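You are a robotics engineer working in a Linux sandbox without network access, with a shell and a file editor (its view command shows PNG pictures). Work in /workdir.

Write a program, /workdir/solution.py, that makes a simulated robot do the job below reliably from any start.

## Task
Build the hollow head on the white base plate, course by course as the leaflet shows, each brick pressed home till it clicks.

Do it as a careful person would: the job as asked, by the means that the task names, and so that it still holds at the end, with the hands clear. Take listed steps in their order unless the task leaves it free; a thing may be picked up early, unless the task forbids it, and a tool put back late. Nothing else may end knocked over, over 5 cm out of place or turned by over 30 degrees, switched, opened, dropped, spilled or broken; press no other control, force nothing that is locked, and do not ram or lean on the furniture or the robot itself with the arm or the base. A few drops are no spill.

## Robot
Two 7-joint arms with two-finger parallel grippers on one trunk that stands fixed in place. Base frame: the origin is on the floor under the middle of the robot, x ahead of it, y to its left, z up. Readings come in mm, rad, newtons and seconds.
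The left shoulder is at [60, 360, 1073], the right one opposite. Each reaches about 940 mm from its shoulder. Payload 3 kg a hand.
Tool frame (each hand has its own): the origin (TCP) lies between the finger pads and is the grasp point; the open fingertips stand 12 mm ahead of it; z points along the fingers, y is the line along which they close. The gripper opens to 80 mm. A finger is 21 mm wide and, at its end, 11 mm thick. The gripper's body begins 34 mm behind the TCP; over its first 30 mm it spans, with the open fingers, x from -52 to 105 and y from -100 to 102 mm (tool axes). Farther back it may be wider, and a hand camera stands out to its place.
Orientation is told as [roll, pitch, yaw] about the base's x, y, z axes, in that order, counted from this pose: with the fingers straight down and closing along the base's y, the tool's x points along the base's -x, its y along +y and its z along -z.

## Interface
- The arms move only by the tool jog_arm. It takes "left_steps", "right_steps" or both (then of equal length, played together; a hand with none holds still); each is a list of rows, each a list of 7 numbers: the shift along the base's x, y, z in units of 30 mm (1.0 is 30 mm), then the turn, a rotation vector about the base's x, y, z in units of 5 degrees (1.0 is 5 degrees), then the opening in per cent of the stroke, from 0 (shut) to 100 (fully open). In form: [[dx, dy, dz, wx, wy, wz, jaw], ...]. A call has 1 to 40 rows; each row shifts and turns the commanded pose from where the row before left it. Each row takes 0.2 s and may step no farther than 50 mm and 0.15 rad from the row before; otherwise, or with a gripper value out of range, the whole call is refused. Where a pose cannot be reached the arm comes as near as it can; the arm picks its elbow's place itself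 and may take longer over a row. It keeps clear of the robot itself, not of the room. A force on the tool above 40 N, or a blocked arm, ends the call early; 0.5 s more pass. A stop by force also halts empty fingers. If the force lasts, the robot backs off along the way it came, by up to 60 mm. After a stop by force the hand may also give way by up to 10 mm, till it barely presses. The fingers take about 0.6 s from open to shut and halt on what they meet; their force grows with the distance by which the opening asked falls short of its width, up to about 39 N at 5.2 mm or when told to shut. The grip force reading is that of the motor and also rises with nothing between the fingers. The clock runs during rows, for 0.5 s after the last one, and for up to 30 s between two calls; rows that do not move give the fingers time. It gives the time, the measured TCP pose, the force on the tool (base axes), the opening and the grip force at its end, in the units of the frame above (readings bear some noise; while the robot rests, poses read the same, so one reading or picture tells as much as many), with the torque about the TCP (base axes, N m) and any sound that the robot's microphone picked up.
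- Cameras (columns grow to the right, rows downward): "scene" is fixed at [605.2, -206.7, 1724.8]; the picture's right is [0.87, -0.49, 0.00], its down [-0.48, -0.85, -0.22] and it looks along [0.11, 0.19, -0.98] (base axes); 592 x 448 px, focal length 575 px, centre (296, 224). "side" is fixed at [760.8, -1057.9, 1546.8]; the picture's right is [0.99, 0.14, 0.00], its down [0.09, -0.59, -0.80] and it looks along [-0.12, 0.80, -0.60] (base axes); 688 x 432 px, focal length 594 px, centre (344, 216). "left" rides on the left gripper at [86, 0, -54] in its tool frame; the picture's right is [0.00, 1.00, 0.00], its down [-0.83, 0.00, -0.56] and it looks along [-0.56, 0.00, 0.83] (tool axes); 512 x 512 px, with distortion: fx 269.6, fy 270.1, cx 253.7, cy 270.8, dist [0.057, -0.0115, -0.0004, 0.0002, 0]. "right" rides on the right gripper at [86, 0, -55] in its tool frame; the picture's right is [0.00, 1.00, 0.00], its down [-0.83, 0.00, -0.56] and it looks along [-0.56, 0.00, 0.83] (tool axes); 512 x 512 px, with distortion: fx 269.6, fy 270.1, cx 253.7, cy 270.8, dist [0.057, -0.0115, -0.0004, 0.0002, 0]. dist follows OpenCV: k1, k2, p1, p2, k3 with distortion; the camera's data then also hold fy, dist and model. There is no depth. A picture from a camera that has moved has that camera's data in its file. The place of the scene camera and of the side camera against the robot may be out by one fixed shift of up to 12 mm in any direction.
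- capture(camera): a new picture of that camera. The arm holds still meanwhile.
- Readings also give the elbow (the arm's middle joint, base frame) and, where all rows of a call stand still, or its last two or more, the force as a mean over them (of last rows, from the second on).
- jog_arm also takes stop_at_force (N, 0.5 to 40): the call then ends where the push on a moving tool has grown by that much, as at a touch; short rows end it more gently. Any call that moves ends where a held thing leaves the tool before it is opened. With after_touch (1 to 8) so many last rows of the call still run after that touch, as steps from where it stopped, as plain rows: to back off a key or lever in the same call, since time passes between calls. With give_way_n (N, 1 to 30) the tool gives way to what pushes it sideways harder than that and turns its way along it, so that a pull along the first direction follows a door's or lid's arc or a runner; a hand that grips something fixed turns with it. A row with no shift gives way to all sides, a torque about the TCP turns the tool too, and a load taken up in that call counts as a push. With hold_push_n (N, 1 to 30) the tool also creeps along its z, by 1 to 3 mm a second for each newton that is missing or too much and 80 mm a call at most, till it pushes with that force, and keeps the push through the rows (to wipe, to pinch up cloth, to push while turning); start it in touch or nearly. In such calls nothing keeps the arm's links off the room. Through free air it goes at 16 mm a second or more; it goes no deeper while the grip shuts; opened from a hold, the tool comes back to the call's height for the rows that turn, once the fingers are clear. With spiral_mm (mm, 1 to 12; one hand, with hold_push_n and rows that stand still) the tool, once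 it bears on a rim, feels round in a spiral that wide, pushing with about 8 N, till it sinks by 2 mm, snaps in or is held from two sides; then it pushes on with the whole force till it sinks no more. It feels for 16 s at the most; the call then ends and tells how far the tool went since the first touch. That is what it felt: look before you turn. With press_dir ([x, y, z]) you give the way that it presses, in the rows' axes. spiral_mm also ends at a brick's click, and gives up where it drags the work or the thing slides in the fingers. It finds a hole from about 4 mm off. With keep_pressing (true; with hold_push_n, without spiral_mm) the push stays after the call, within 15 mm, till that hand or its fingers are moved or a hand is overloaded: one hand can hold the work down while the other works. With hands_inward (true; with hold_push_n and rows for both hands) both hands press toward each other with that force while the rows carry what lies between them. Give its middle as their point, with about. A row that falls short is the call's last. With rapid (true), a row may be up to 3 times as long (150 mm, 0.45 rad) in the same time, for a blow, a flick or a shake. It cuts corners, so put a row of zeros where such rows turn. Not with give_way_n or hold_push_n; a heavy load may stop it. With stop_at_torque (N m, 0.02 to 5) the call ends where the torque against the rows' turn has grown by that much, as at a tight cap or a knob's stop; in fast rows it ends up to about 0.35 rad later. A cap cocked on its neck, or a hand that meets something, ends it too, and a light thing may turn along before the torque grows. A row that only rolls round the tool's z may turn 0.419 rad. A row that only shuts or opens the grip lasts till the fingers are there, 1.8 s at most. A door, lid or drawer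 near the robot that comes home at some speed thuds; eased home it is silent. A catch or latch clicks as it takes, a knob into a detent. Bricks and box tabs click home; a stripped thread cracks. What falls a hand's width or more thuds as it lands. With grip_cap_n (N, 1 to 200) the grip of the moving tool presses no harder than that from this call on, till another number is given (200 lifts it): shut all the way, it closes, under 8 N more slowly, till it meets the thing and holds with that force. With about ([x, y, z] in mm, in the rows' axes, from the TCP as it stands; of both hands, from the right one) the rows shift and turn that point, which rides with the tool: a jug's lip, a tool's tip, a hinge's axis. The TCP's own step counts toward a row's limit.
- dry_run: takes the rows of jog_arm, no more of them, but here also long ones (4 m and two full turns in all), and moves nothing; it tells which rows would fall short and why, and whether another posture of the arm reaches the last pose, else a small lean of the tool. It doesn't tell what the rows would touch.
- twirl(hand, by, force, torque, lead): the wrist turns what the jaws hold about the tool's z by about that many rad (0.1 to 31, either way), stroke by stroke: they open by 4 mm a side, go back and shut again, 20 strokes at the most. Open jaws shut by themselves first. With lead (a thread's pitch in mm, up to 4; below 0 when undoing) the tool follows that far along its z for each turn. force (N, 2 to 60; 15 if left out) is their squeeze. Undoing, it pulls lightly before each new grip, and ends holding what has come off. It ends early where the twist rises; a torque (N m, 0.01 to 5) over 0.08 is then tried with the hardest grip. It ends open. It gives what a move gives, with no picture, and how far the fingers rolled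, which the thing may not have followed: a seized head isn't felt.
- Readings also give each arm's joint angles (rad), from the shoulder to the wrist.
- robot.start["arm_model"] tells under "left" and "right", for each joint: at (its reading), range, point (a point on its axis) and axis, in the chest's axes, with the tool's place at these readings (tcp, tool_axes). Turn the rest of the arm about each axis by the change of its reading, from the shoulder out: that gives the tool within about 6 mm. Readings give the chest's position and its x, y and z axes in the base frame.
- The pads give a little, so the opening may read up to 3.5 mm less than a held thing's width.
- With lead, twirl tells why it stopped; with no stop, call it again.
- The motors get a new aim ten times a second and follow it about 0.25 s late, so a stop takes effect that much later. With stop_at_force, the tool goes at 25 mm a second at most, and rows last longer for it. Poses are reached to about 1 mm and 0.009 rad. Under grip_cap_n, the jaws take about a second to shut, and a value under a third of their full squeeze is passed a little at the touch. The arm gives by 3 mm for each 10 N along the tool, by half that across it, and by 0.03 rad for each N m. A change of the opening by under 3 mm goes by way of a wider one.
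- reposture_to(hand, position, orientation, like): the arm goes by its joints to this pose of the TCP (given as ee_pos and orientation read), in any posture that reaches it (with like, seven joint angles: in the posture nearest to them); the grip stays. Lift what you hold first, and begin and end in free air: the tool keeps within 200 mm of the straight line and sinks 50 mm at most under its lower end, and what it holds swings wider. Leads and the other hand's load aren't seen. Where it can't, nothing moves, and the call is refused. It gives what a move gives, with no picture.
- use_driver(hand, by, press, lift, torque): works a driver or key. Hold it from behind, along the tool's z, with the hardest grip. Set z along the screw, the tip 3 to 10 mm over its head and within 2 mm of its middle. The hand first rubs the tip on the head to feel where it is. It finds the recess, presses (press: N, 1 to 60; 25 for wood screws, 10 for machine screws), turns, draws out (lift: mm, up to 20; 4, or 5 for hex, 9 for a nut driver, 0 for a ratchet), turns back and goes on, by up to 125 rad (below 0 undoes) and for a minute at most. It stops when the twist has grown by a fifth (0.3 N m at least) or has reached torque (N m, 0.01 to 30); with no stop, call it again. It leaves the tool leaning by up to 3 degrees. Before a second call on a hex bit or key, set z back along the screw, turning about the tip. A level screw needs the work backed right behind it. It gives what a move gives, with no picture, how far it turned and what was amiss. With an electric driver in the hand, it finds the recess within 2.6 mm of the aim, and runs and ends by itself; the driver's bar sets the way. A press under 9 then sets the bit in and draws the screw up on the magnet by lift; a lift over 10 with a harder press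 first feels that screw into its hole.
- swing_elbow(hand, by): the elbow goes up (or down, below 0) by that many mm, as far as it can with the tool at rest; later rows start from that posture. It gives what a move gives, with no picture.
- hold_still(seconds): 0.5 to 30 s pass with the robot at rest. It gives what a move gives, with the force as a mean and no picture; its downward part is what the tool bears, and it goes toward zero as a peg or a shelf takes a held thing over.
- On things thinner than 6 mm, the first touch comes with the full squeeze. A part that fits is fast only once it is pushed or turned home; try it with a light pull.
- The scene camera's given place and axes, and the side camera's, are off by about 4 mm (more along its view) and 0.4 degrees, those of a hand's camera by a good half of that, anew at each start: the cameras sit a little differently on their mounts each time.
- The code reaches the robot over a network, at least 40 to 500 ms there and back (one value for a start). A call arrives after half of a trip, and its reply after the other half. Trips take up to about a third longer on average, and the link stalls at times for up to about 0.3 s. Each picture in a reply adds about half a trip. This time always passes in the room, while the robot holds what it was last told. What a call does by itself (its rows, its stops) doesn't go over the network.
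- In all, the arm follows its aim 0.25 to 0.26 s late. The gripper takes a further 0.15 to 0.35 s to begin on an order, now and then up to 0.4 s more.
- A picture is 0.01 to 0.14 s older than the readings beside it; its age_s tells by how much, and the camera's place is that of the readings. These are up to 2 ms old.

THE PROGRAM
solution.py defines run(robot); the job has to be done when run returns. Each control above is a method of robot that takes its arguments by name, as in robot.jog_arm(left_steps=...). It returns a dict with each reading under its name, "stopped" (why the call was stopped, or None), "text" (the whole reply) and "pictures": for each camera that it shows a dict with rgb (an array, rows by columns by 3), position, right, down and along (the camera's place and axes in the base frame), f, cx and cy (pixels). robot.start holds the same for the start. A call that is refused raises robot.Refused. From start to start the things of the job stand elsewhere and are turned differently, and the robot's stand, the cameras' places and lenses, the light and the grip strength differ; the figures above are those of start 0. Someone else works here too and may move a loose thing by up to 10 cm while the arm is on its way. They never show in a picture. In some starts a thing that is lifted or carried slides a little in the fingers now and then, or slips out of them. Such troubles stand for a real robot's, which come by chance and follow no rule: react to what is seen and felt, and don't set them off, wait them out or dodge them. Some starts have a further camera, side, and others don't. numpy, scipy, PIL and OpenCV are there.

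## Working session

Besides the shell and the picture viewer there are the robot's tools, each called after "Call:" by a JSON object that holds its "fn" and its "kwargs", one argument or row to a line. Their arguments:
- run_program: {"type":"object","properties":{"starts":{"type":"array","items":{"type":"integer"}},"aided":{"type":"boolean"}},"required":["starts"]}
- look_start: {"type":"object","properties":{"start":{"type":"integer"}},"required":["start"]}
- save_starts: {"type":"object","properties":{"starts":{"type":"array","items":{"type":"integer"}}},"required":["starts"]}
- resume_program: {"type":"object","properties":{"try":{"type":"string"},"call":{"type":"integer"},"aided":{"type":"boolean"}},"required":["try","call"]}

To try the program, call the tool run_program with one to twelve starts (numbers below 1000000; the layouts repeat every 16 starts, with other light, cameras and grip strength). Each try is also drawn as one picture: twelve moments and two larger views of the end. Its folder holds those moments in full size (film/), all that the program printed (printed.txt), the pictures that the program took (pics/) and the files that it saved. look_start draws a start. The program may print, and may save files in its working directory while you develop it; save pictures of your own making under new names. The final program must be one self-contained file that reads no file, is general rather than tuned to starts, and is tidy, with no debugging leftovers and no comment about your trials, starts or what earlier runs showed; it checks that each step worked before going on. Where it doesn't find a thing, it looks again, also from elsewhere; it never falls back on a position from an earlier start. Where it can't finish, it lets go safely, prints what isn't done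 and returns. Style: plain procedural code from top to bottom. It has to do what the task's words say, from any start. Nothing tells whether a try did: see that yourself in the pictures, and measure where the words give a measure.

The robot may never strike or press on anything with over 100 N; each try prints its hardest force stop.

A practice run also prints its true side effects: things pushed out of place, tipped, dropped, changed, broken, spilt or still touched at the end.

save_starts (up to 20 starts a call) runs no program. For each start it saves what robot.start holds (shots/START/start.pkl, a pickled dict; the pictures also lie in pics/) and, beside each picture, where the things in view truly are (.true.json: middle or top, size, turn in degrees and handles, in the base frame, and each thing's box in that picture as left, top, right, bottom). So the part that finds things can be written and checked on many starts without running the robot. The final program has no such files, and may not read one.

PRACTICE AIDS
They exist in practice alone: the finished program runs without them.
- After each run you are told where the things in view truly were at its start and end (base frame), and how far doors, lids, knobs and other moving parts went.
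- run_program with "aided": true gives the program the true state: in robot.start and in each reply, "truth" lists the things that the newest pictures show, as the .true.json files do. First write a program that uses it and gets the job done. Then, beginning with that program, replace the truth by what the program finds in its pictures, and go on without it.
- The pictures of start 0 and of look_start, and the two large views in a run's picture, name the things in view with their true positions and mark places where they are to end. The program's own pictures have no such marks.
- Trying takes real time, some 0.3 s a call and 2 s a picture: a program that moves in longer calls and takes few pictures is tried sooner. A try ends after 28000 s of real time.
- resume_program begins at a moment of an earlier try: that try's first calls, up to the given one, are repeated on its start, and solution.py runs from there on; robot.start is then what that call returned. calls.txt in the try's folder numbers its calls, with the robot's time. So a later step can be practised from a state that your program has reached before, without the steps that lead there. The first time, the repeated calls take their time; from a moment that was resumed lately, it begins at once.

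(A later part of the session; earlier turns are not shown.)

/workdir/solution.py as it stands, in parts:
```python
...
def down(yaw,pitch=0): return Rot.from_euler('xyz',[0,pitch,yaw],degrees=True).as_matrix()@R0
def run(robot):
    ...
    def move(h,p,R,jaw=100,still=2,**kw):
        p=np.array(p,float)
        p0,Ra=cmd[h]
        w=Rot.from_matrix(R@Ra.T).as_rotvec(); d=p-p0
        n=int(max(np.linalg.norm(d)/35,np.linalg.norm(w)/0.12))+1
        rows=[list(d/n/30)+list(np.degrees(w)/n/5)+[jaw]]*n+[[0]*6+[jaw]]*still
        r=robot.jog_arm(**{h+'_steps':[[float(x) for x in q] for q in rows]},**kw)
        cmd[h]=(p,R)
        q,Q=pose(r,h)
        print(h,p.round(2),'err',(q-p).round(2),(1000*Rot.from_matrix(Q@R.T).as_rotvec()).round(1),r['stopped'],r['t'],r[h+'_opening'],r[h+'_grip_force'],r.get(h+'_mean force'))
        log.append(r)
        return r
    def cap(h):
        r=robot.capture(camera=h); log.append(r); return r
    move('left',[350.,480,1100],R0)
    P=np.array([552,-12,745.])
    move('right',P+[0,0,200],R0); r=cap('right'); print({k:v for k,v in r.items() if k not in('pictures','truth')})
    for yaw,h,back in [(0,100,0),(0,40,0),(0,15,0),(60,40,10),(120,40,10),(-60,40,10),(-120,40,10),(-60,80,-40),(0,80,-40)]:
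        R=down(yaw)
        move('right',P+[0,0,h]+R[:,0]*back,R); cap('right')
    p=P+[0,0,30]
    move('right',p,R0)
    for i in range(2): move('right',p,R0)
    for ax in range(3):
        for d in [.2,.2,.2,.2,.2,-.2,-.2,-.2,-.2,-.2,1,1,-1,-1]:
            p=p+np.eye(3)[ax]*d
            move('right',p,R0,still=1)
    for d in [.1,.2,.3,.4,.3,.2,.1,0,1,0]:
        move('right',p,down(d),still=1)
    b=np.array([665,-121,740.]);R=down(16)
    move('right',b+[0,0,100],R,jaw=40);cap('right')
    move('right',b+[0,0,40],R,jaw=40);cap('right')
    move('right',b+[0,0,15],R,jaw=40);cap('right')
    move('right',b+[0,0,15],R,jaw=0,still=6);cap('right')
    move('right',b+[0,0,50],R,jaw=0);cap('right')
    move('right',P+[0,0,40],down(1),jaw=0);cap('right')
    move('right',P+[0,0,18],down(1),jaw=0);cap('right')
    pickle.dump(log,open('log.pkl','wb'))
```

View /workdir/view/a.png

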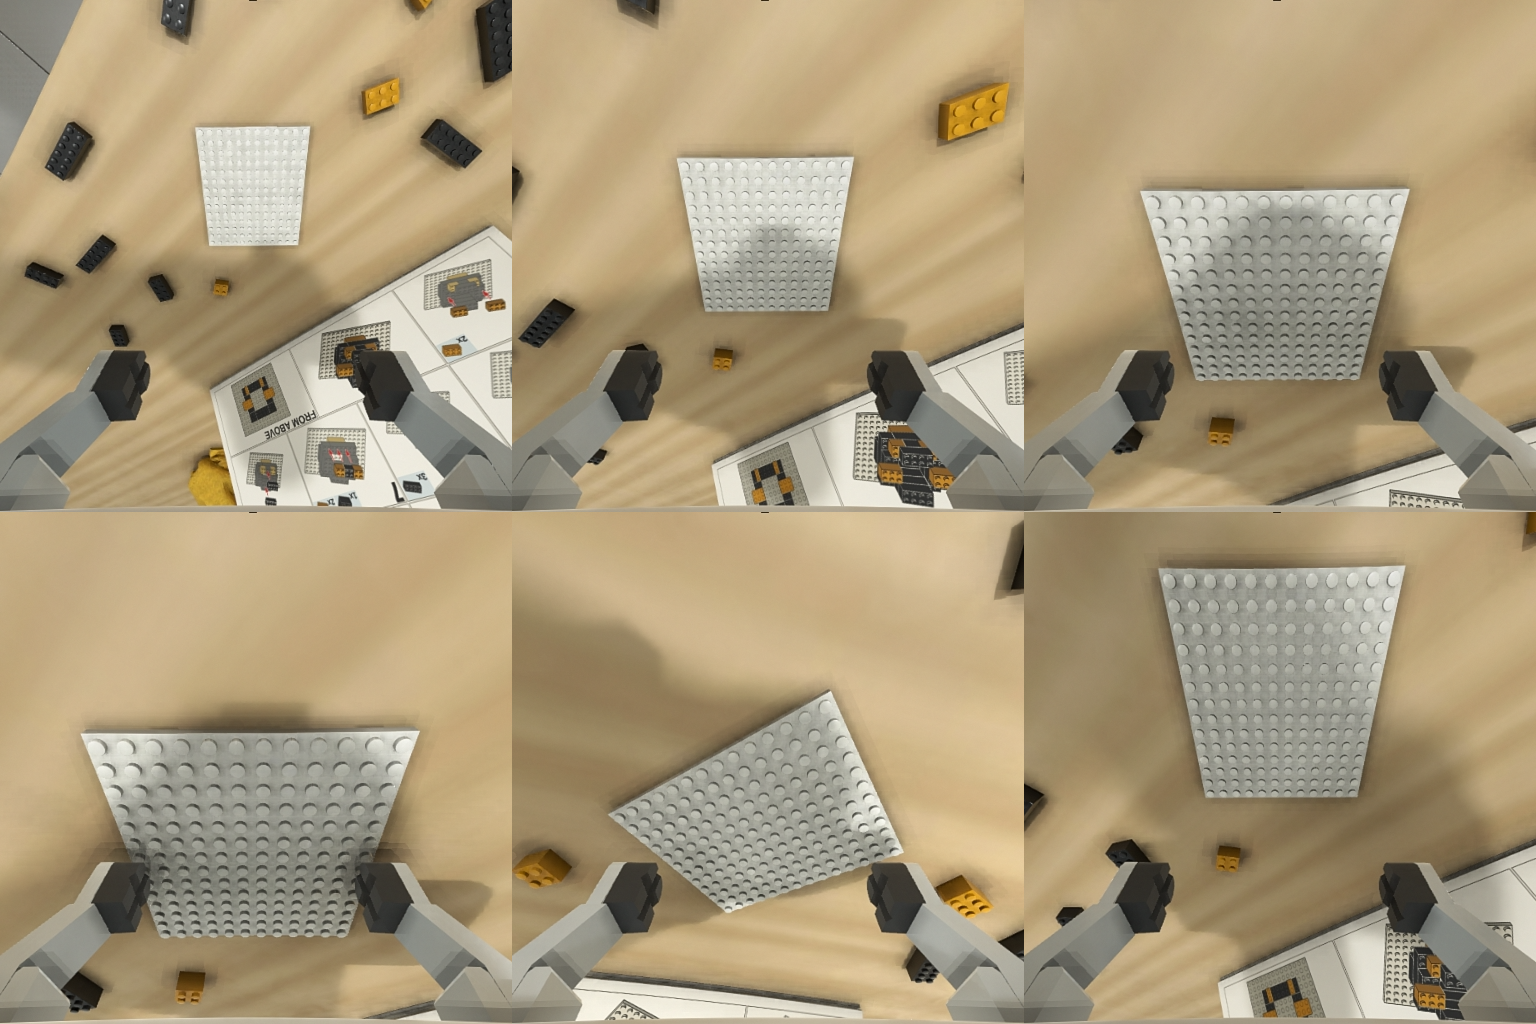

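View /workdir/view/b.png

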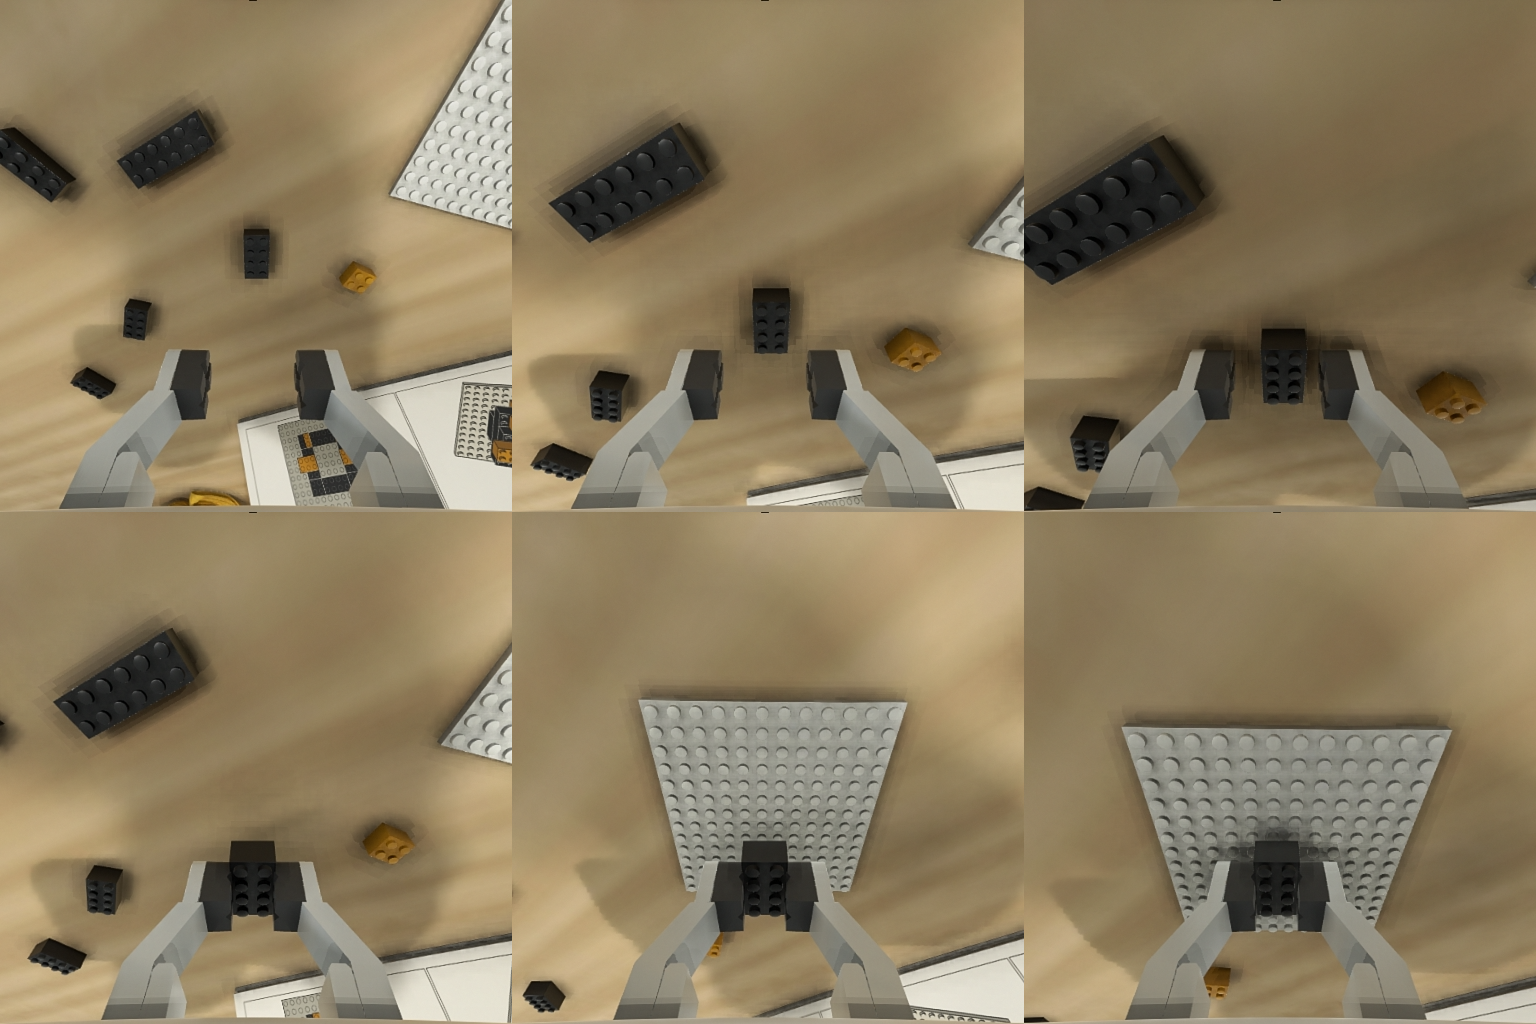

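```bash
cd /workdir; python3 -c "
import pickle,cv2,numpy as np
L=pickle.load(open('runs/004_start6/log.pkl','rb'))
np.set_printoptions(linewidth=200,suppress=True)
q0=np.array(L[22]['right_joint angles'])
print(q0)
for r in L[21:66]:
    if 'right_ee_pos' in r: print(r['right_ee_pos'],((np.array(r['right_joint angles'])-q0)*1000).round().astype(int))
print(L[-2]['text']); print([k for k in L[-2]])
"
```

```text
[ 1.323  0.831 -0.712  1.939  0.843  0.703  0.087]
[550.3, -13.8, 774.7] [ 0  0  0  0  0  0 -1]
[550.4, -13.8, 774.7] [0 0 0 0 0 0 0]
[550.4, -13.8, 774.7] [0 0 0 0 0 0 0]
[550.4, -13.8, 774.7] [0 0 0 0 0 0 0]
[551.4, -13.5, 774.9] [-2  2  0 -3 -2  2  0]
[551.4, -13.4, 775.0] [-2  2  0 -3 -2  2  0]
[552.0, -14.0, 775.0] [-4  2  0 -3 -2  4 -1]
[552.0, -14.0, 775.0] [-4  2  0 -3 -2  4 -1]
[552.0, -14.0, 775.0] [-4  2  0 -3 -2  4  0]
[551.6, -14.8, 774.6] [-4  0  0  0 -2  2 -1]
[551.2, -13.3, 775.0] [-2  0  0 -3 -3  2  2]
[551.2, -13.4, 775.1] [-2  0  0 -3 -3  2  0]
[551.3, -13.4, 775.0] [-2  0  0 -3 -3  2  0]
[551.2, -13.4, 775.0] [-2  0  0 -3 -3  2  0]
[552.6, -14.0, 775.0] [-5  2  0 -5 -3  4  0]
[552.5, -13.9, 775.0] [-5  2  0 -5 -3  4  0]
[551.2, -14.1, 775.2] [-4 -2  0  0 -3  0  0]
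[551.2, -14.2, 775.2] [-4 -2  0  0 -3  0  0]
[551.8, -13.3, 774.9] [-4  0  0 -3 -3  2  2]
[551.8, -13.3, 774.9] [-4  0  0 -3 -3  2  0]
[551.8, -13.3, 774.9] [-4  0  0 -3 -3  2  0]
[551.8, -13.3, 774.9] [-4  0  0 -3 -3  2  0]
[550.7, -13.0, 774.8] [-2  0  0 -2 -3  2  2]
[550.7, -13.0, 774.8] [-2  0  0 -2 -3  2  2]
[551.7, -13.4, 775.2] [-4  0  2 -3 -3  2  2]
[550.9, -14.2, 774.9] [-4 -2  2  0 -3  0  0]
[551.0, -14.3, 774.9] [-4 -2  0  0 -3  0  0]
[551.6, -13.6, 775.1] [-5  0  2 -3 -5  2  2]
[550.6, -12.8, 775.1] [-2 -2  2 -2 -5  0  2]
[550.6, -12.9, 775.0] [-2  0  2 -2 -5  0  2]
[550.9, -13.5, 775.0] [-4 -2  2  0 -5  0  2]
[550.9, -13.6, 774.9] [-4 -2  2  0 -5  0  2]
[550.9, -13.6, 775.0] [-4 -2  2  0 -5  0  2]
[550.9, -13.6, 775.0] [-4 -2  2  0 -5  0  2]
[551.2, -13.8, 775.4] [-4 -4  2  0 -5  0  2]
[551.1, -13.9, 775.3] [-4 -4  2  0 -5  0  2]
[551.1, -13.9, 775.4] [-4 -4  2  0 -5  0  2]
[551.1, -13.9, 775.4] [-4 -4  2  0 -5  0  2]
[551.1, -13.9, 775.4] [-4 -4  2  0 -5  0  2]
[551.1, -13.9, 775.4] [-4 -4  2  0 -5  0  2]
[551.2, -13.9, 775.4] [-4 -4  2  0 -5  0  2]
[551.1, -13.9, 775.4] [-4 -4  2  0 -5  0  2]
[551.0, -14.0, 776.6] [-2 -5  0  2 -9  2  2]
[551.2, -14.0, 775.7] [-4 -4  2  0 -7  0  2]
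[551.1, -14.2, 774.8] [-5 -2  3  0 -5 -1  2]
t: 98.4
left_ee_pos: [349.8, 479.8, 1101.1]
left_orientation: [0.0, 0.0, 0.0]
left_ft_force: [0.1, 0.3, 0.0]
left_mean force: [0.12, 0.27, -0.02]
left_ft_torque: [-0.04, 0.01, -0.01]
left_opening: 79.9
left_grip_force: 0.0
left_joint angles: [-0.052, -0.817, -0.288, 2.679, -0.218, 1.265, -0.185]
left_elbow: [-118.2, 371.8, 1344.6]
right_ee_pos: [551.0, -14.9, 763.1]
right_orientation: [0.005, 0.002, 0.021]
right_ft_force: [-0.1, -0.2, 0.4]
right_mean force: [0.13, 0.14, -0.27]
right_ft_torque: [0.01, 0.01, 0.01]
right_opening: 14.7
right_grip_force: 36.6
right_joint angles: [1.292, 0.843, -0.677, 1.934, 0.853, 0.677, 0.052]
right_elbow: [183.4, -109.4, 1238.8]
right joints allow a turn about the tool's z of: [2.094, -4.887]
chest position: [-0.2, -0.1, 1073.0]
chest axes: [[1.0, 0.0, 0.0], [0.0, 1.0, 0.0], [0.0, 0.0, 1.0]]
['stopped', 'text', 't', 'left_ee_pos', 'left_orientation', 'left_ft_force', 'left_mean force', 'left_ft_torque', 'left_opening', 'left_grip_force', 'left_joint angles', 'left_elbow', 'right_ee_pos', 'right_orientation', 'right_ft_force', 'right_mean force', 'right_ft_torque', 'right_opening', 'right_grip_force', 'right_joint angles', 'right_elbow', "right joints allow a turn about the tool's z of", 'chest position', 'chest axes', 'truth', 'pictures']
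```

```bash
cd /workdir; python3 -c "
import pickle,cv2,numpy as np
L=pickle.load(open('runs/004_start6/log.pkl','rb'))
ims=[r['pictures']['right']['rgb'] for r in L if r.get('pictures')]
z=lambda im,x,y,g=1:cv2.resize(np.clip(im[y:y+120,x:x+140].astype('f')*g,0,255).astype('u1'),None,fx=5,fy=5,interpolation=cv2.INTER_NEAREST)
cv2.imwrite('view/a.png',np.vstack([np.hstack([z(ims[4],230,165),z(ims[3],290,205)]),np.hstack([z(ims[14],183,310,2),z(ims[12],183,310,2)])])[...,::-1])
"
```

```text
(no output)
```

View /workdir/view/a.png

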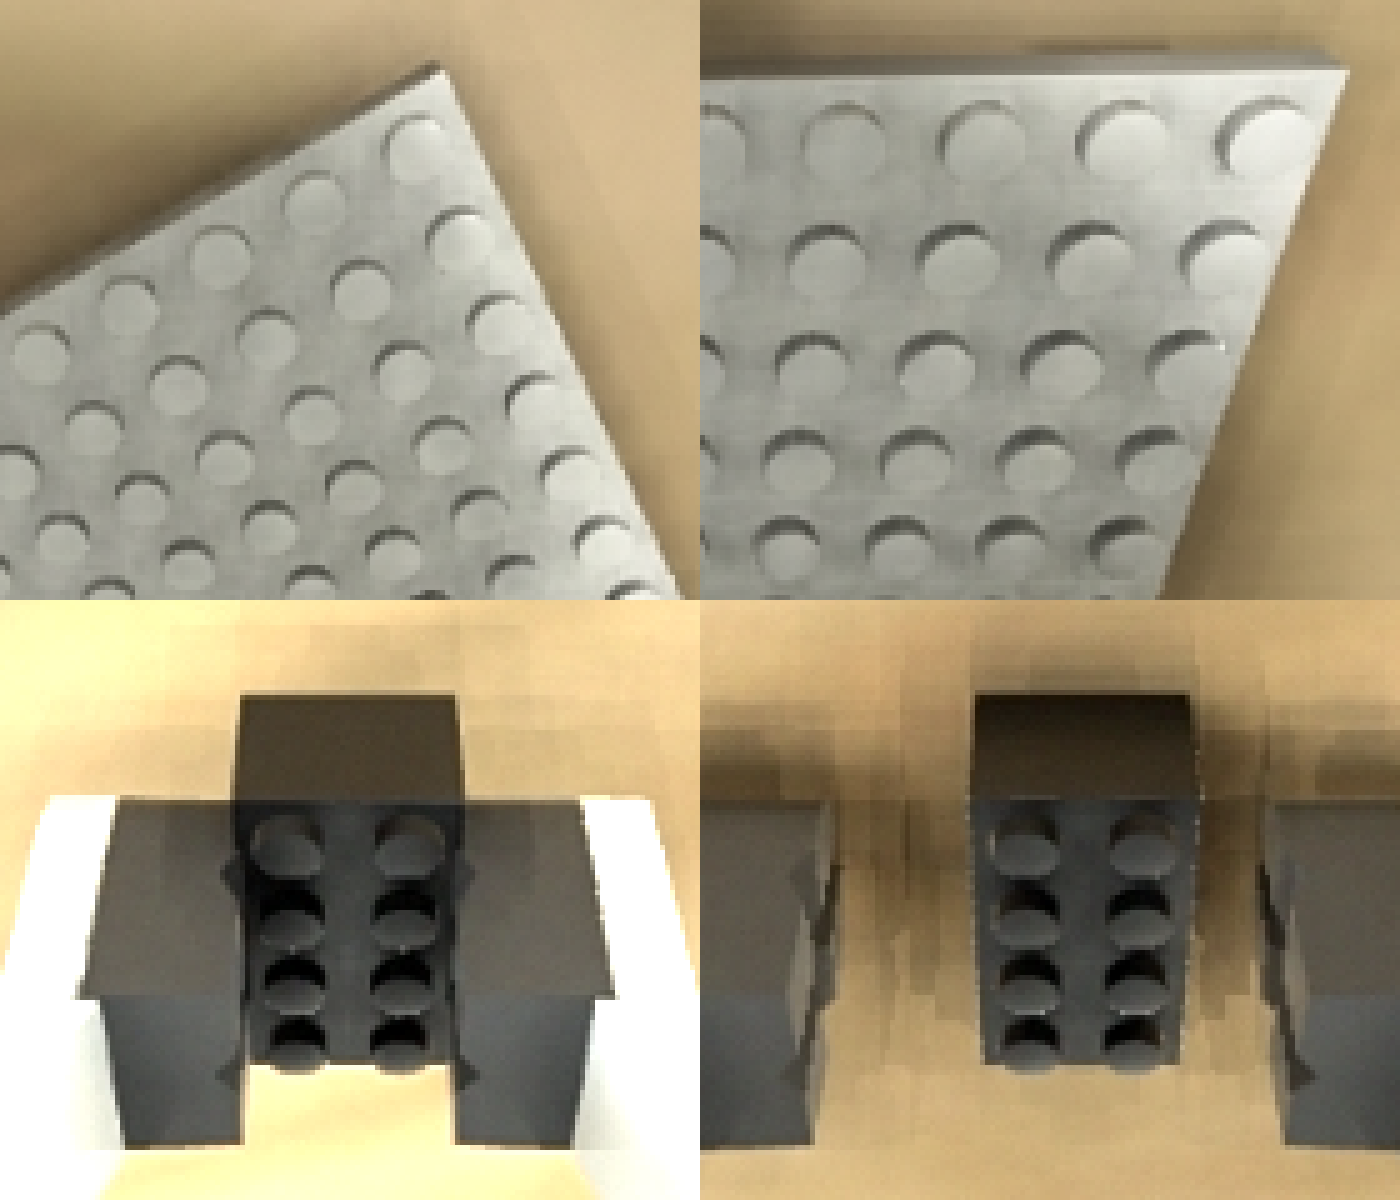

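```bash
cd /workdir; cat > dev/v0.py <<'EOF'
import numpy as np, cv2
from scipy.spatial.transform import Rotation as Rot
from scipy.ndimage import gaussian_filter1d, map_coordinates
from scipy.optimize import least_squares
R0=np.diag([-1.,1,-1])
def frame(R=np.eye(3),p=(0,0,0)):
    T=np.eye(4);T[:3,:3]=R;T[:3,3]=p;return T
def twist(v): return frame(Rot.from_rotvec(v[3:]).as_matrix(),v[:3])
def untwist(T): return np.r_[T[:3,3],Rot.from_matrix(T[:3,:3]).as_rotvec()]
def flat(x,y,z,a): return twist(np.array([x,y,z,0,0,a]))
inv=np.linalg.inv
def put(T,P): return P@T[:3,:3].T+T[:3,3]
def camframe(c):
    return frame(Rot.from_matrix(np.c_[c['right'],c['down'],c['along']]).as_matrix(),c['position'])
def tool(r,h): return frame(Rot.from_euler('xyz',r[h+'_orientation']).as_matrix()@R0,r[h+'_ee_pos'])
def project(c,P):
    x,y=P[...,0]/P[...,2],P[...,1]/P[...,2]
    k1,k2,p1,p2,k3=c.get('dist',np.zeros(5));r2=x*x+y*y
    g=1+r2*(k1+r2*(k2+r2*k3))
    return np.stack([c['cx']+c['f']*(x*g+2*p1*x*y+p2*(r2+2*x*x)),c['cy']+c.get('fy',c['f'])*(y*g+p1*(r2+2*y*y)+2*p2*x*y)],-1)
def plate_marks(eye):
    P=[];D=[];K=[]
    for ax,(a,b) in enumerate([(56,48),(48,56)]):
        for s in(-1,1):
            for t in np.arange(-a+2,a-1,2.):
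                p=np.zeros(3);p[ax]=t;p[1-ax]=s*b
                d=np.zeros(3);d[ax]=1
                o=np.zeros(3);o[1-ax]=s
                P.append(p);D.append((d,o));K.append(0)
    for x in np.arange(-52,53,8.):
        for y in np.arange(-44,45,8.):
            a0=np.arctan2(eye[1]-y,eye[0]-x)
            for a in a0+np.radians([-50,0,50]):
                P.append([x+2.4*np.cos(a),y+2.4*np.sin(a),.85]);D.append(([-np.sin(a),np.cos(a),0],[np.cos(a),np.sin(a),0]));K.append(1)
    return np.array(P),np.array(D),np.array(K)
def search(img,c,T,P,D,K,reach):
    u=project(c,put(T,P));t=project(c,put(T,P+.1*D[:,0]))-u;o=project(c,put(T,P+.1*D[:,1]))-u
    t/=np.linalg.norm(t,axis=1)[:,None];n=np.c_[t[:,1],-t[:,0]];n*=np.sign((n*o).sum(1))[:,None]
    s=np.arange(-reach-3,reach+3.01,.25)
    G=u[:,None,None]+n[:,None,None]*s[None,:,None,None]+t[:,None,None]*np.array([-1,0,1.])[None,None,:,None]
    v=cv2.remap(img,G[...,0].reshape(len(u),-1).astype('f'),G[...,1].reshape(len(u),-1).astype('f'),cv2.INTER_CUBIC).reshape(G.shape[:3]).mean(2)
    e=np.where(K[:,None]==0,-4*gaussian_filter1d(v,3,1,order=1),16*gaussian_filter1d(v,4,1,order=2))/(v.mean(1)[:,None]+10)
    e=e[:,11:-11];s=s[11:-11]
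    i=e[:,1:-1].argmax(1)+1;j=np.arange(len(u));a,b,cc=e[j,i-1],e[j,i],e[j,i+1]
    ok=(b>a)&(b>cc)&(b>.02)&(u.min(1)>8)&(u.max(1)<503)
    off=s[i]+.125*(a-cc)/np.minimum(a-2*b+cc,-1e-9)
    return u+n*off[:,None],n,ok,b
def fit_plate(c,T,kinds=(0,1),fingers=True):
    img=c['rgb'][...,2].astype('f')
    for reach in (12,6,2,1.5,1.5):
        P,D,K=plate_marks(inv(T)[:3,3])
        m=np.isin(K,kinds if reach<5 else [0]);P,D,K=P[m],D[m],K[m]
        q,n,ok,b=search(img,c,T,P,D,K,reach)
        ok&=~((q[:,1]>345)&(abs(q[:,0]-253)>90))
        P,q,n,K=P[ok],q[ok],n[ok],K[ok]
        f=lambda v:((project(c,put(T@twist(v),P))-q)*n).sum(1)
        v=least_squares(f,np.zeros(6),loss='cauchy',f_scale=max(.2,reach/8),x_scale=[1,1,1,.01,.01,.01]).x
        r=f(v);T=T@twist(v)
    return T,(P,q,n,K,r)
EOF
cat > dev/t0.py <<'EOF'
import pickle,sys
from v0 import *
np.set_printoptions(linewidth=200,suppress=True,precision=3)
L=pickle.load(open('../runs/004_start6/log.pkl','rb'))
W=flat(552,-12,743.2,np.radians(1))
obs=[]
for i,r in enumerate(L):
    if r.get('pictures'):
        c=r['pictures']['right'];C=camframe(c);H=tool(L[i-1],'right')
        print('mount',untwist(inv(H)@C),c['age_s'])
        if len(obs)<10:
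            T,(P,q,n,K,res)=fit_plate(c,inv(C)@W)
            T2,_=fit_plate(c,inv(C)@W,(0,))
            print(untwist(C@T),[(int((K==k).sum()),round(float(np.median(abs(res[K==k]))),3),round(float(np.median(res[K==k])),3)) for k in(0,1)],untwist(inv(T)@T2)*[1,1,1,1e3,1e3,1e3])
            obs.append((c,C,P,q,n,T))
obs=obs[1:]
def f(v): return np.concatenate([((project(c,put(inv(C@twist(v[:6]))@W@twist(v[6:12]),P))*1-q)*n).sum(1) for c,C,P,q,n,T in obs])
s=least_squares(f,np.zeros(12),loss='cauchy',f_scale=.3,x_scale=[1,1,1,.01,.01,.01]*2);v=s.x
print(v[:6],v[6:],np.median(abs(f(v))))
for c,C,P,q,n,T in obs: print(untwist(inv(W@twist(v[6:]))@C@twist(v[:6])@T)*[1,1,1,1e3,1e3,1e3])
EOF
cd dev; python3 t0.py
```

```text
mount [ 86.6     0.6   -54.5    -0.467  -0.47    1.519] 0.119
[551.988 -12.894 742.216  -0.003  -0.006   0.008] [(204, 0.125, 0.1), (424, 0.132, 0.019)] [ 0.116  0.09  -0.298 -6.326  4.541 -0.864]
mount [ 86.5     0.2   -54.5    -0.466  -0.47    1.519] 0.113
[552.214 -12.973 742.718  -0.003  -0.001   0.007] [(204, 0.157, 0.127), (504, 0.072, 0.045)] [ 0.012  0.021 -0.29  -1.073  0.76  -0.468]
mount [ 86.5     0.4   -54.2    -0.467  -0.47    1.519] 0.107
[552.337 -12.549 742.441  -0.003  -0.001   0.007] [(202, 0.18, 0.13), (504, 0.106, 0.065)] [ 0.002  0.04  -0.156 -1.498  0.636 -0.201]
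mount [ 86.4     0.4   -54.7    -0.467  -0.47    1.519] 0.113
[552.525 -12.37  742.941  -0.003  -0.003   0.007] [(144, 0.196, 0.063), (468, 0.169, 0.046)] [-0.007  0.013 -0.114 -0.004  1.787  0.237]
mount [ 85.569   0.698 -54.373  -0.465  -0.468   1.52 ] 0.113
[552.365 -11.464 742.496  -0.004  -0.001   0.008] [(188, 0.115, 0.077), (500, 0.104, 0.051)] [ 0.023  0.043 -0.153 -0.21  -0.282 -0.192]
mount [ 84.839   0.498 -53.999  -0.466  -0.466   1.521] 0.093
[551.427 -10.65  742.216  -0.002  -0.004   0.007] [(187, 0.124, 0.081), (499, 0.1, 0.04)] [-0.03   0.027 -0.113 -0.303 -0.664  0.015]
mount [ 86.686  -0.407 -54.128  -0.471  -0.47    1.518] 0.099
[551.255 -12.989 742.792  -0.002   0.002   0.008] [(188, 0.138, 0.1), (498, 0.1, 0.036)] [ 0.042 -0.026 -0.148  0.687  0.043  0.294]
mount [ 85.458  -0.518 -54.2    -0.471  -0.469   1.52 ] 0.112
[550.495 -12.636 742.863  -0.001  -0.001   0.008] [(192, 0.116, 0.079), (502, 0.098, 0.049)] [-0.009 -0.068 -0.214 -0.032  1.556 -0.681]
mount [ 86.254  -0.592 -54.128  -0.47   -0.47    1.519] 0.102
[551.359 -12.945 742.671  -0.001   0.001   0.008] [(201, 0.168, 0.168), (502, 0.113, 0.045)] [-0.002  0.011 -0.262 -0.255  0.918  0.007]
mount [ 86.517   0.238 -54.155  -0.468  -0.471   1.519] 0.115
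[552.211 -12.54  742.451  -0.003   0.      0.007] [(204, 0.161, 0.154), (504, 0.087, 0.049)] [ 0.003 -0.02  -0.229  1.857  1.48  -0.001]
mount [ 86.153   0.994 -54.272  -0.465  -0.469   1.519] 0.095
mount [ 86.333   0.647 -54.273  -0.465  -0.469   1.519] 0.101
mount [ 86.305   0.743 -54.273  -0.465  -0.469   1.518] 0.094
mount [ 86.306   0.743 -54.173  -0.465  -0.469   1.518] 0.106
mount [ 86.47    0.166 -54.273  -0.465  -0.469   1.519] 0.099
mount [ 86.327   0.281 -54.127  -0.468  -0.47    1.52 ] 0.119
mount [ 86.223   0.479 -54.226  -0.467  -0.471   1.519] 0.091
[ -0.296   7.062 -12.404  -0.003   0.006  -0.003] [-0.645 -0.028 13.945 -0.003 -0.001 -0.005] 0.20189774478812222
[ 0.102 -0.164  0.022  3.827 -2.359  0.742]
[ 0.083  0.053 -0.26   3.207 -2.464  0.823]
[ 0.205  0.151  0.241  3.098 -4.529  0.778]
[ 0.004  0.123 -0.183  3.388  2.294  1.101]
[ 0.021  0.376 -0.458  1.803  1.954  0.391]
[-0.077  0.131  0.121  0.054 -0.959  1.072]
[ 0.095 -0.067  0.183 -2.155 -1.274  1.439]
[-0.033  0.009 -0.128  1.313 -2.087  1.246]
[ 0.081  0.008 -0.34   3.04  -1.125  0.508]
```

```bash
cd /workdir; python3 - <<'EOF'
s=open('solution.py').read()
s=s[:s.index("    move('right',P+[0,0,200]")]+'''    p=P+[0,0,30]
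    move('right',p,R0);cap('right')
    r=robot.hold_still(seconds=1);log.append(r);cap('right')
    for ax in range(3):
        for d in [.3]*5+[-.3]*5 if ax<2 else [.3,.3,.3,-.3,-.3]:
            p=p+np.eye(3)[ax]*d
            move('right',p,R0,still=1);cap('right')
    for yaw,pitch in [(0,15),(0,-15),(90,15),(-90,15),(0,0)]:
        move('right',p+[0,0,20],down(yaw,pitch));cap('right')
    pickle.dump(log,open('log.pkl','wb'))
'''
s=s.replace("        print(h,p.round(2)","        r['cmd']=(p,R)\n        0 and print(h,p.round(2)")
open('solution.py','w').write(s)
EOF
```

```text
(no output)
```

Call:
{"fn": "run_program", "kwargs": {
  "starts": [6]
}}

```text
start 6: the program ran to its end; ended at 54 s after 65 calls; force stops 0; side effects: none; picture: runs/005_start6/film.png
truly, at the start (base frame, mm): white base plate middle [552.0, -12.0, 742.0], turned 1.0 degrees; black two-by-four brick middle [647.0, -246.0, 746.0], turned 56.0 degrees; yellow two-by-four brick middle [385.0, 182.0, 746.0], turned 166.0 degrees; black two-by-four brick middle [745.0, -191.0, 746.0], turned -1.0 degrees; black two-by-four brick middle [837.0, -224.0, 746.0], turned -129.0 degrees; black two-by-six brick middle [511.0, 155.0, 746.0], turned -119.0 degrees; black two-by-six brick middle [619.0, -182.0, 746.0], turned -47.0 degrees; black two-by-six brick middle [445.0, 158.0, 746.0], turned 33.0 degrees; black two-by-six brick middle [517.0, -171.0, 746.0], turned -44.0 degrees; black two-by-four brick middle [665.0, -121.0, 746.0], turned 16.0 degrees; black two-by-four brick middle [403.0, 3.0, 746.0], turned 112.0 degrees; black two-by-four brick middle [424.0, -62.0, 746.0], turned -20.0 degrees; yellow two-by-two brick middle [372.0, -29.0, 746.0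], turned -41.0 degrees; black two-by-two brick middle [316.0, 36.0, 746.0], turned 154.0 degrees; yellow two-by-two brick middle [664.0, -50.0, 746.0], turned -11.0 degrees; black two-by-four brick middle [380.0, 68.0, 746.0], turned -49.0 degrees
truly, at the end (base frame, mm): white base plate middle [552.0, -12.0, 742.0], turned 1.0 degrees; black two-by-four brick middle [647.0, -246.0, 746.0], turned 56.0 degrees; yellow two-by-four brick middle [385.0, 182.0, 746.0], turned 166.0 degrees; black two-by-four brick middle [745.0, -191.0, 746.0], turned -1.0 degrees; black two-by-four brick middle [837.0, -224.0, 746.0], turned -129.0 degrees; black two-by-six brick middle [511.0, 155.0, 746.0], turned -119.0 degrees; black two-by-six brick middle [619.0, -182.0, 746.0], turned -47.0 degrees; black two-by-six brick middle [445.0, 158.0, 746.0], turned 33.0 degrees; black two-by-six brick middle [517.0, -171.0, 746.0], turned -44.0 degrees; black two-by-four brick middle [665.0, -121.0, 746.0], turned 16.0 degrees; black two-by-four brick middle [403.0, 3.0, 746.0], turned 112.0 degrees; black two-by-four brick middle [424.0, -62.0, 746.0], turned -20.0 degrees; yellow two-by-two brick middle [372.0, -29.0, 746.0], turned -41.0 degrees; black two-by-two brick middle [316.0, 36.0, 746.0], turned 154.0 degrees; yellow two-by-two brick middle [664.0, -50.0, 746.0], turned -11.0 degrees; black two-by-four brick middle [380.0, 68.0, 746.0], turned -49.0 degrees
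```

```bash
cd /workdir/dev; cat > t1.py <<'EOF'
import pickle,sys
from v0 import *
np.set_printoptions(linewidth=200,suppress=True,precision=2,sign=' ',floatmode='fixed')
L=pickle.load(open('../runs/005_start6/log.pkl','rb'))
W=flat(552.3,-12.5,742.6,0.007)@twist(np.array([0,0,0,-.003,-.001,0]))
M=twist(np.array([86.4,0.4,-54.4,-0.467,-0.47,1.519]))
p0=np.array([552,-12,775.])
for i,r in enumerate(L):
    if 'cmd' in r: cmd=r['cmd']
    if r.get('pictures'):
        c=r['pictures']['right'];C=camframe(c);H=tool(L[i-1],'right')
        T,_=fit_plate(c,inv(C)@W)
        V=W@inv(T)@inv(M);Cc=C@inv(M)
        e=lambda X:1e3*Rot.from_matrix(X[:3,:3]@cmd[1].T).as_rotvec()
        print('cmd',cmd[0]-p0,'ee',H[:3,3]-p0,'cam',Cc[:3,3]-p0,'vis-cam',V[:3,3]-Cc[:3,3],'rot cam',e(Cc).round(1),'vis-cam',(e(V)-e(Cc)).round(1))
EOF
python3 t1.py
```

```text
cmd [ 0.00  0.00  0.00] ee [-1.20 -1.50 -1.10] cam [-1.33 -1.39 -1.05] vis-cam [-0.11 -0.18 -0.10] rot cam [-0.20  0.60  0.30] vis-cam [-0.30  1.20 -0.70]
cmd [ 0.00  0.00  0.00] ee [-1.10 -1.70 -1.00] cam [-1.22 -1.49 -1.04] vis-cam [-0.09 -0.24 -0.00] rot cam [-0.10  0.40  0.20] vis-cam [-0.30  0.90 -0.90]
cmd [ 0.30  0.00  0.00] ee [-0.70 -0.70  0.20] cam [-0.73 -0.80 -0.14] vis-cam [ 0.02 -0.05  0.15] rot cam [-0.30  0.50  0.20] vis-cam [ 0.00  0.60 -0.80]
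cmd [ 0.60  0.00  0.00] ee [-0.70 -0.80  0.20] cam [-0.83 -0.91 -0.25] vis-cam [ 0.10 -0.00  0.20] rot cam [-0.40  0.60  0.10] vis-cam [ 0.00  0.50 -0.80]
cmd [ 0.90  0.00  0.00] ee [-0.20 -0.30  0.20] cam [-0.33 -0.42 -0.15] vis-cam [ 0.07  0.04  0.16] rot cam [-0.40  0.60  0.10] vis-cam [-0.10  0.50 -0.80]
cmd [ 1.20  0.00  0.00] ee [ 0.80 -1.00 -1.00] cam [ 0.68 -0.71 -0.83] vis-cam [ 0.00 -0.36 -0.19] rot cam [-0.40  0.40  0.10] vis-cam [-0.40  1.10 -1.20]
cmd [ 1.50  0.00  0.00] ee [ 1.10 -0.10 -1.10] cam [ 1.27  0.02 -0.86] vis-cam [-0.06 -0.24 -0.10] rot cam [-0.10  0.60  0.20] vis-cam [ 0.10  0.50 -0.80]
cmd [ 1.20  0.00  0.00] ee [ 1.30 -0.20  0.10] cam [ 1.39 -0.21  0.19] vis-cam [-0.18 -0.00  0.04] rot cam [-0.30  0.10  0.10] vis-cam [ 0.20  0.80 -0.80]
cmd [ 0.90  0.00  0.00] ee [ 1.30 -0.20  0.00] cam [ 1.28 -0.11  0.18] vis-cam [-0.11 -0.09 -0.11] rot cam [-0.40  0.30  0.10] vis-cam [ 0.20  0.90 -0.70]
cmd [ 0.60  0.00  0.00] ee [ 0.50  0.40  0.20] cam [ 0.29  0.62  0.18] vis-cam [ 0.12 -0.25 -0.04] rot cam [-0.00  0.30  0.30] vis-cam [ 0.40  0.60 -0.50]
cmd [ 0.30  0.00  0.00] ee [ 0.00 -0.40  0.20] cam [-0.11 -0.19  0.09] vis-cam [-0.03 -0.26  0.10] rot cam [-0.10  0.10  0.20] vis-cam [-0.10  0.80 -0.80]
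cmd [ 0.00  0.00  0.00] ee [-1.10  0.30 -0.60] cam [-1.01  0.11 -0.92] vis-cam [ 0.00 -0.01 -0.00] rot cam [-0.30  0.20  0.20] vis-cam [ 0.50  1.10 -0.60]
cmd [ 0.00  0.30  0.00] ee [-1.00  0.30 -0.50] cam [-1.00  0.11 -0.80] vis-cam [ 0.05  0.01 -0.01] rot cam [-0.20  0.10  0.20] vis-cam [ 0.60  1.20 -0.40]
cmd [ 0.00  0.60  0.00] ee [-1.10  0.30 -0.50] cam [-1.00  0.11 -0.80] vis-cam [ 0.04  0.03 -0.02] rot cam [-0.20  0.10  0.20] vis-cam [ 0.60  1.10 -0.40]
cmd [ 0.00  0.90  0.00] ee [-0.60  0.70 -0.40] cam [-0.50  0.50 -0.70] vis-cam [ 0.06  0.05 -0.03] rot cam [-0.20  0.10  0.20] vis-cam [ 0.50  1.20 -0.60]
cmd [ 0.00  1.20  0.00] ee [-0.60  0.70 -0.50] cam [-0.50  0.51 -0.70] vis-cam [ 0.07  0.07  0.01] rot cam [-0.20  0.10  0.20] vis-cam [ 0.50  1.20 -0.60]
cmd [ 0.00  1.50  0.00] ee [ 0.00  1.50 -0.70] cam [-0.02  1.56 -0.92] vis-cam [ 0.13 -0.16  0.15] rot cam [-0.60  0.30 -0.10] vis-cam [ 0.80  1.10 -0.20]
cmd [ 0.00  1.20  0.00] ee [ 0.00  1.50 -0.60] cam [-0.02  1.56 -0.82] vis-cam [ 0.17 -0.16  0.13] rot cam [-0.50  0.30 -0.10] vis-cam [ 1.30  0.80  0.00]
cmd [ 0.00  0.90  0.00] ee [-0.30  0.70 -0.40] cam [-0.30  0.58 -0.50] vis-cam [-0.09  0.01 -0.12] rot cam [-0.30  0.10 -0.10] vis-cam [ 0.60  1.20 -0.20]
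cmd [ 0.00  0.60  0.00] ee [-0.40  0.80 -0.50] cam [-0.41  0.68 -0.62] vis-cam [-0.04 -0.08 -0.08] rot cam [-0.30  0.20 -0.10] vis-cam [ 0.60  1.10 -0.20]
cmd [ 0.00  0.30  0.00] ee [-0.90 -0.20 -0.40] cam [-1.02 -0.01 -0.62] vis-cam [ 0.04 -0.23 -0.02] rot cam [-0.30  0.30  0.00] vis-cam [ 0.30  0.90 -0.60]
cmd [ 0.00  0.00  0.00] ee [-0.90 -0.20 -0.50] cam [-1.12 -0.02 -0.74] vis-cam [ 0.09 -0.21  0.02] rot cam [-0.50  0.40  0.10] vis-cam [ 0.40  0.70 -0.60]
cmd [ 0.00  0.00  0.30] ee [-0.30  0.80  0.80] cam [-0.21  0.80  0.29] vis-cam [-0.23 -0.15  0.07] rot cam [-0.30  0.10  0.20] vis-cam [ 0.80  0.60 -0.40]
cmd [ 0.00  0.00  0.60] ee [-0.30  0.80  0.70] cam [-0.22  0.79  0.28] vis-cam [-0.22 -0.19  0.05] rot cam [-0.30  0.30  0.10] vis-cam [ 0.50  0.70 -0.50]
cmd [ 0.00  0.00  0.90] ee [-0.30  0.80  0.70] cam [-0.22  0.79  0.28] vis-cam [-0.24 -0.18  0.04] rot cam [-0.30  0.30  0.10] vis-cam [ 0.50  0.70 -0.50]
cmd [ 0.00  0.00  0.60] ee [-0.90 -0.20  0.50] cam [-0.91 -0.20  0.28] vis-cam [-0.03 -0.04  0.11] rot cam [-0.30  0.30  0.20] vis-cam [ 0.00  0.80 -0.90]
cmd [ 0.00  0.00  0.30] ee [-0.90 -0.20  0.40] cam [-0.92 -0.20  0.16] vis-cam [-0.07 -0.02  0.14] rot cam [-0.30  0.40  0.20] vis-cam [ 0.30  0.70 -0.80]
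cmd [  0.00   0.00  20.30] ee [ 0.30 -1.10 20.70] cam [ 0.38 -0.95 20.59] vis-cam [-0.08 -0.11  0.22] rot cam [-1.50 -1.40  0.90] vis-cam [ 0.90 -0.60 -0.60]
cmd [  0.00   0.00  20.30] ee [-0.80 -0.30 20.70] cam [-0.98 -0.06 20.44] vis-cam [-0.10 -0.17  0.03] rot cam [ 0.40  3.80 -2.80] vis-cam [ 0.60  0.30 -0.30]
cmd [  0.00   0.00  20.30] ee [  0.10   0.40  20.00] cam [-0.36  1.37 19.43] vis-cam [ 0.40 -1.50  0.43] rot cam [-6.70  2.10  0.00] vis-cam [ 1.70  2.50 -0.20]
cmd [  0.00   0.00  20.30] ee [ 0.30 -0.40 19.90] cam [-0.63 -0.75 19.55] vis-cam [ 1.53  0.42  0.13] rot cam [-2.30 -0.90  1.50] vis-cam [-1.50 -2.10 -0.80]
cmd [  0.00   0.00  20.30] ee [-0.20  0.00 20.10] cam [-0.54 -0.03 19.99] vis-cam [ 0.18  0.02  0.06] rot cam [-2.70  2.50 -2.10] vis-cam [ 0.30  0.30 -0.10]
```

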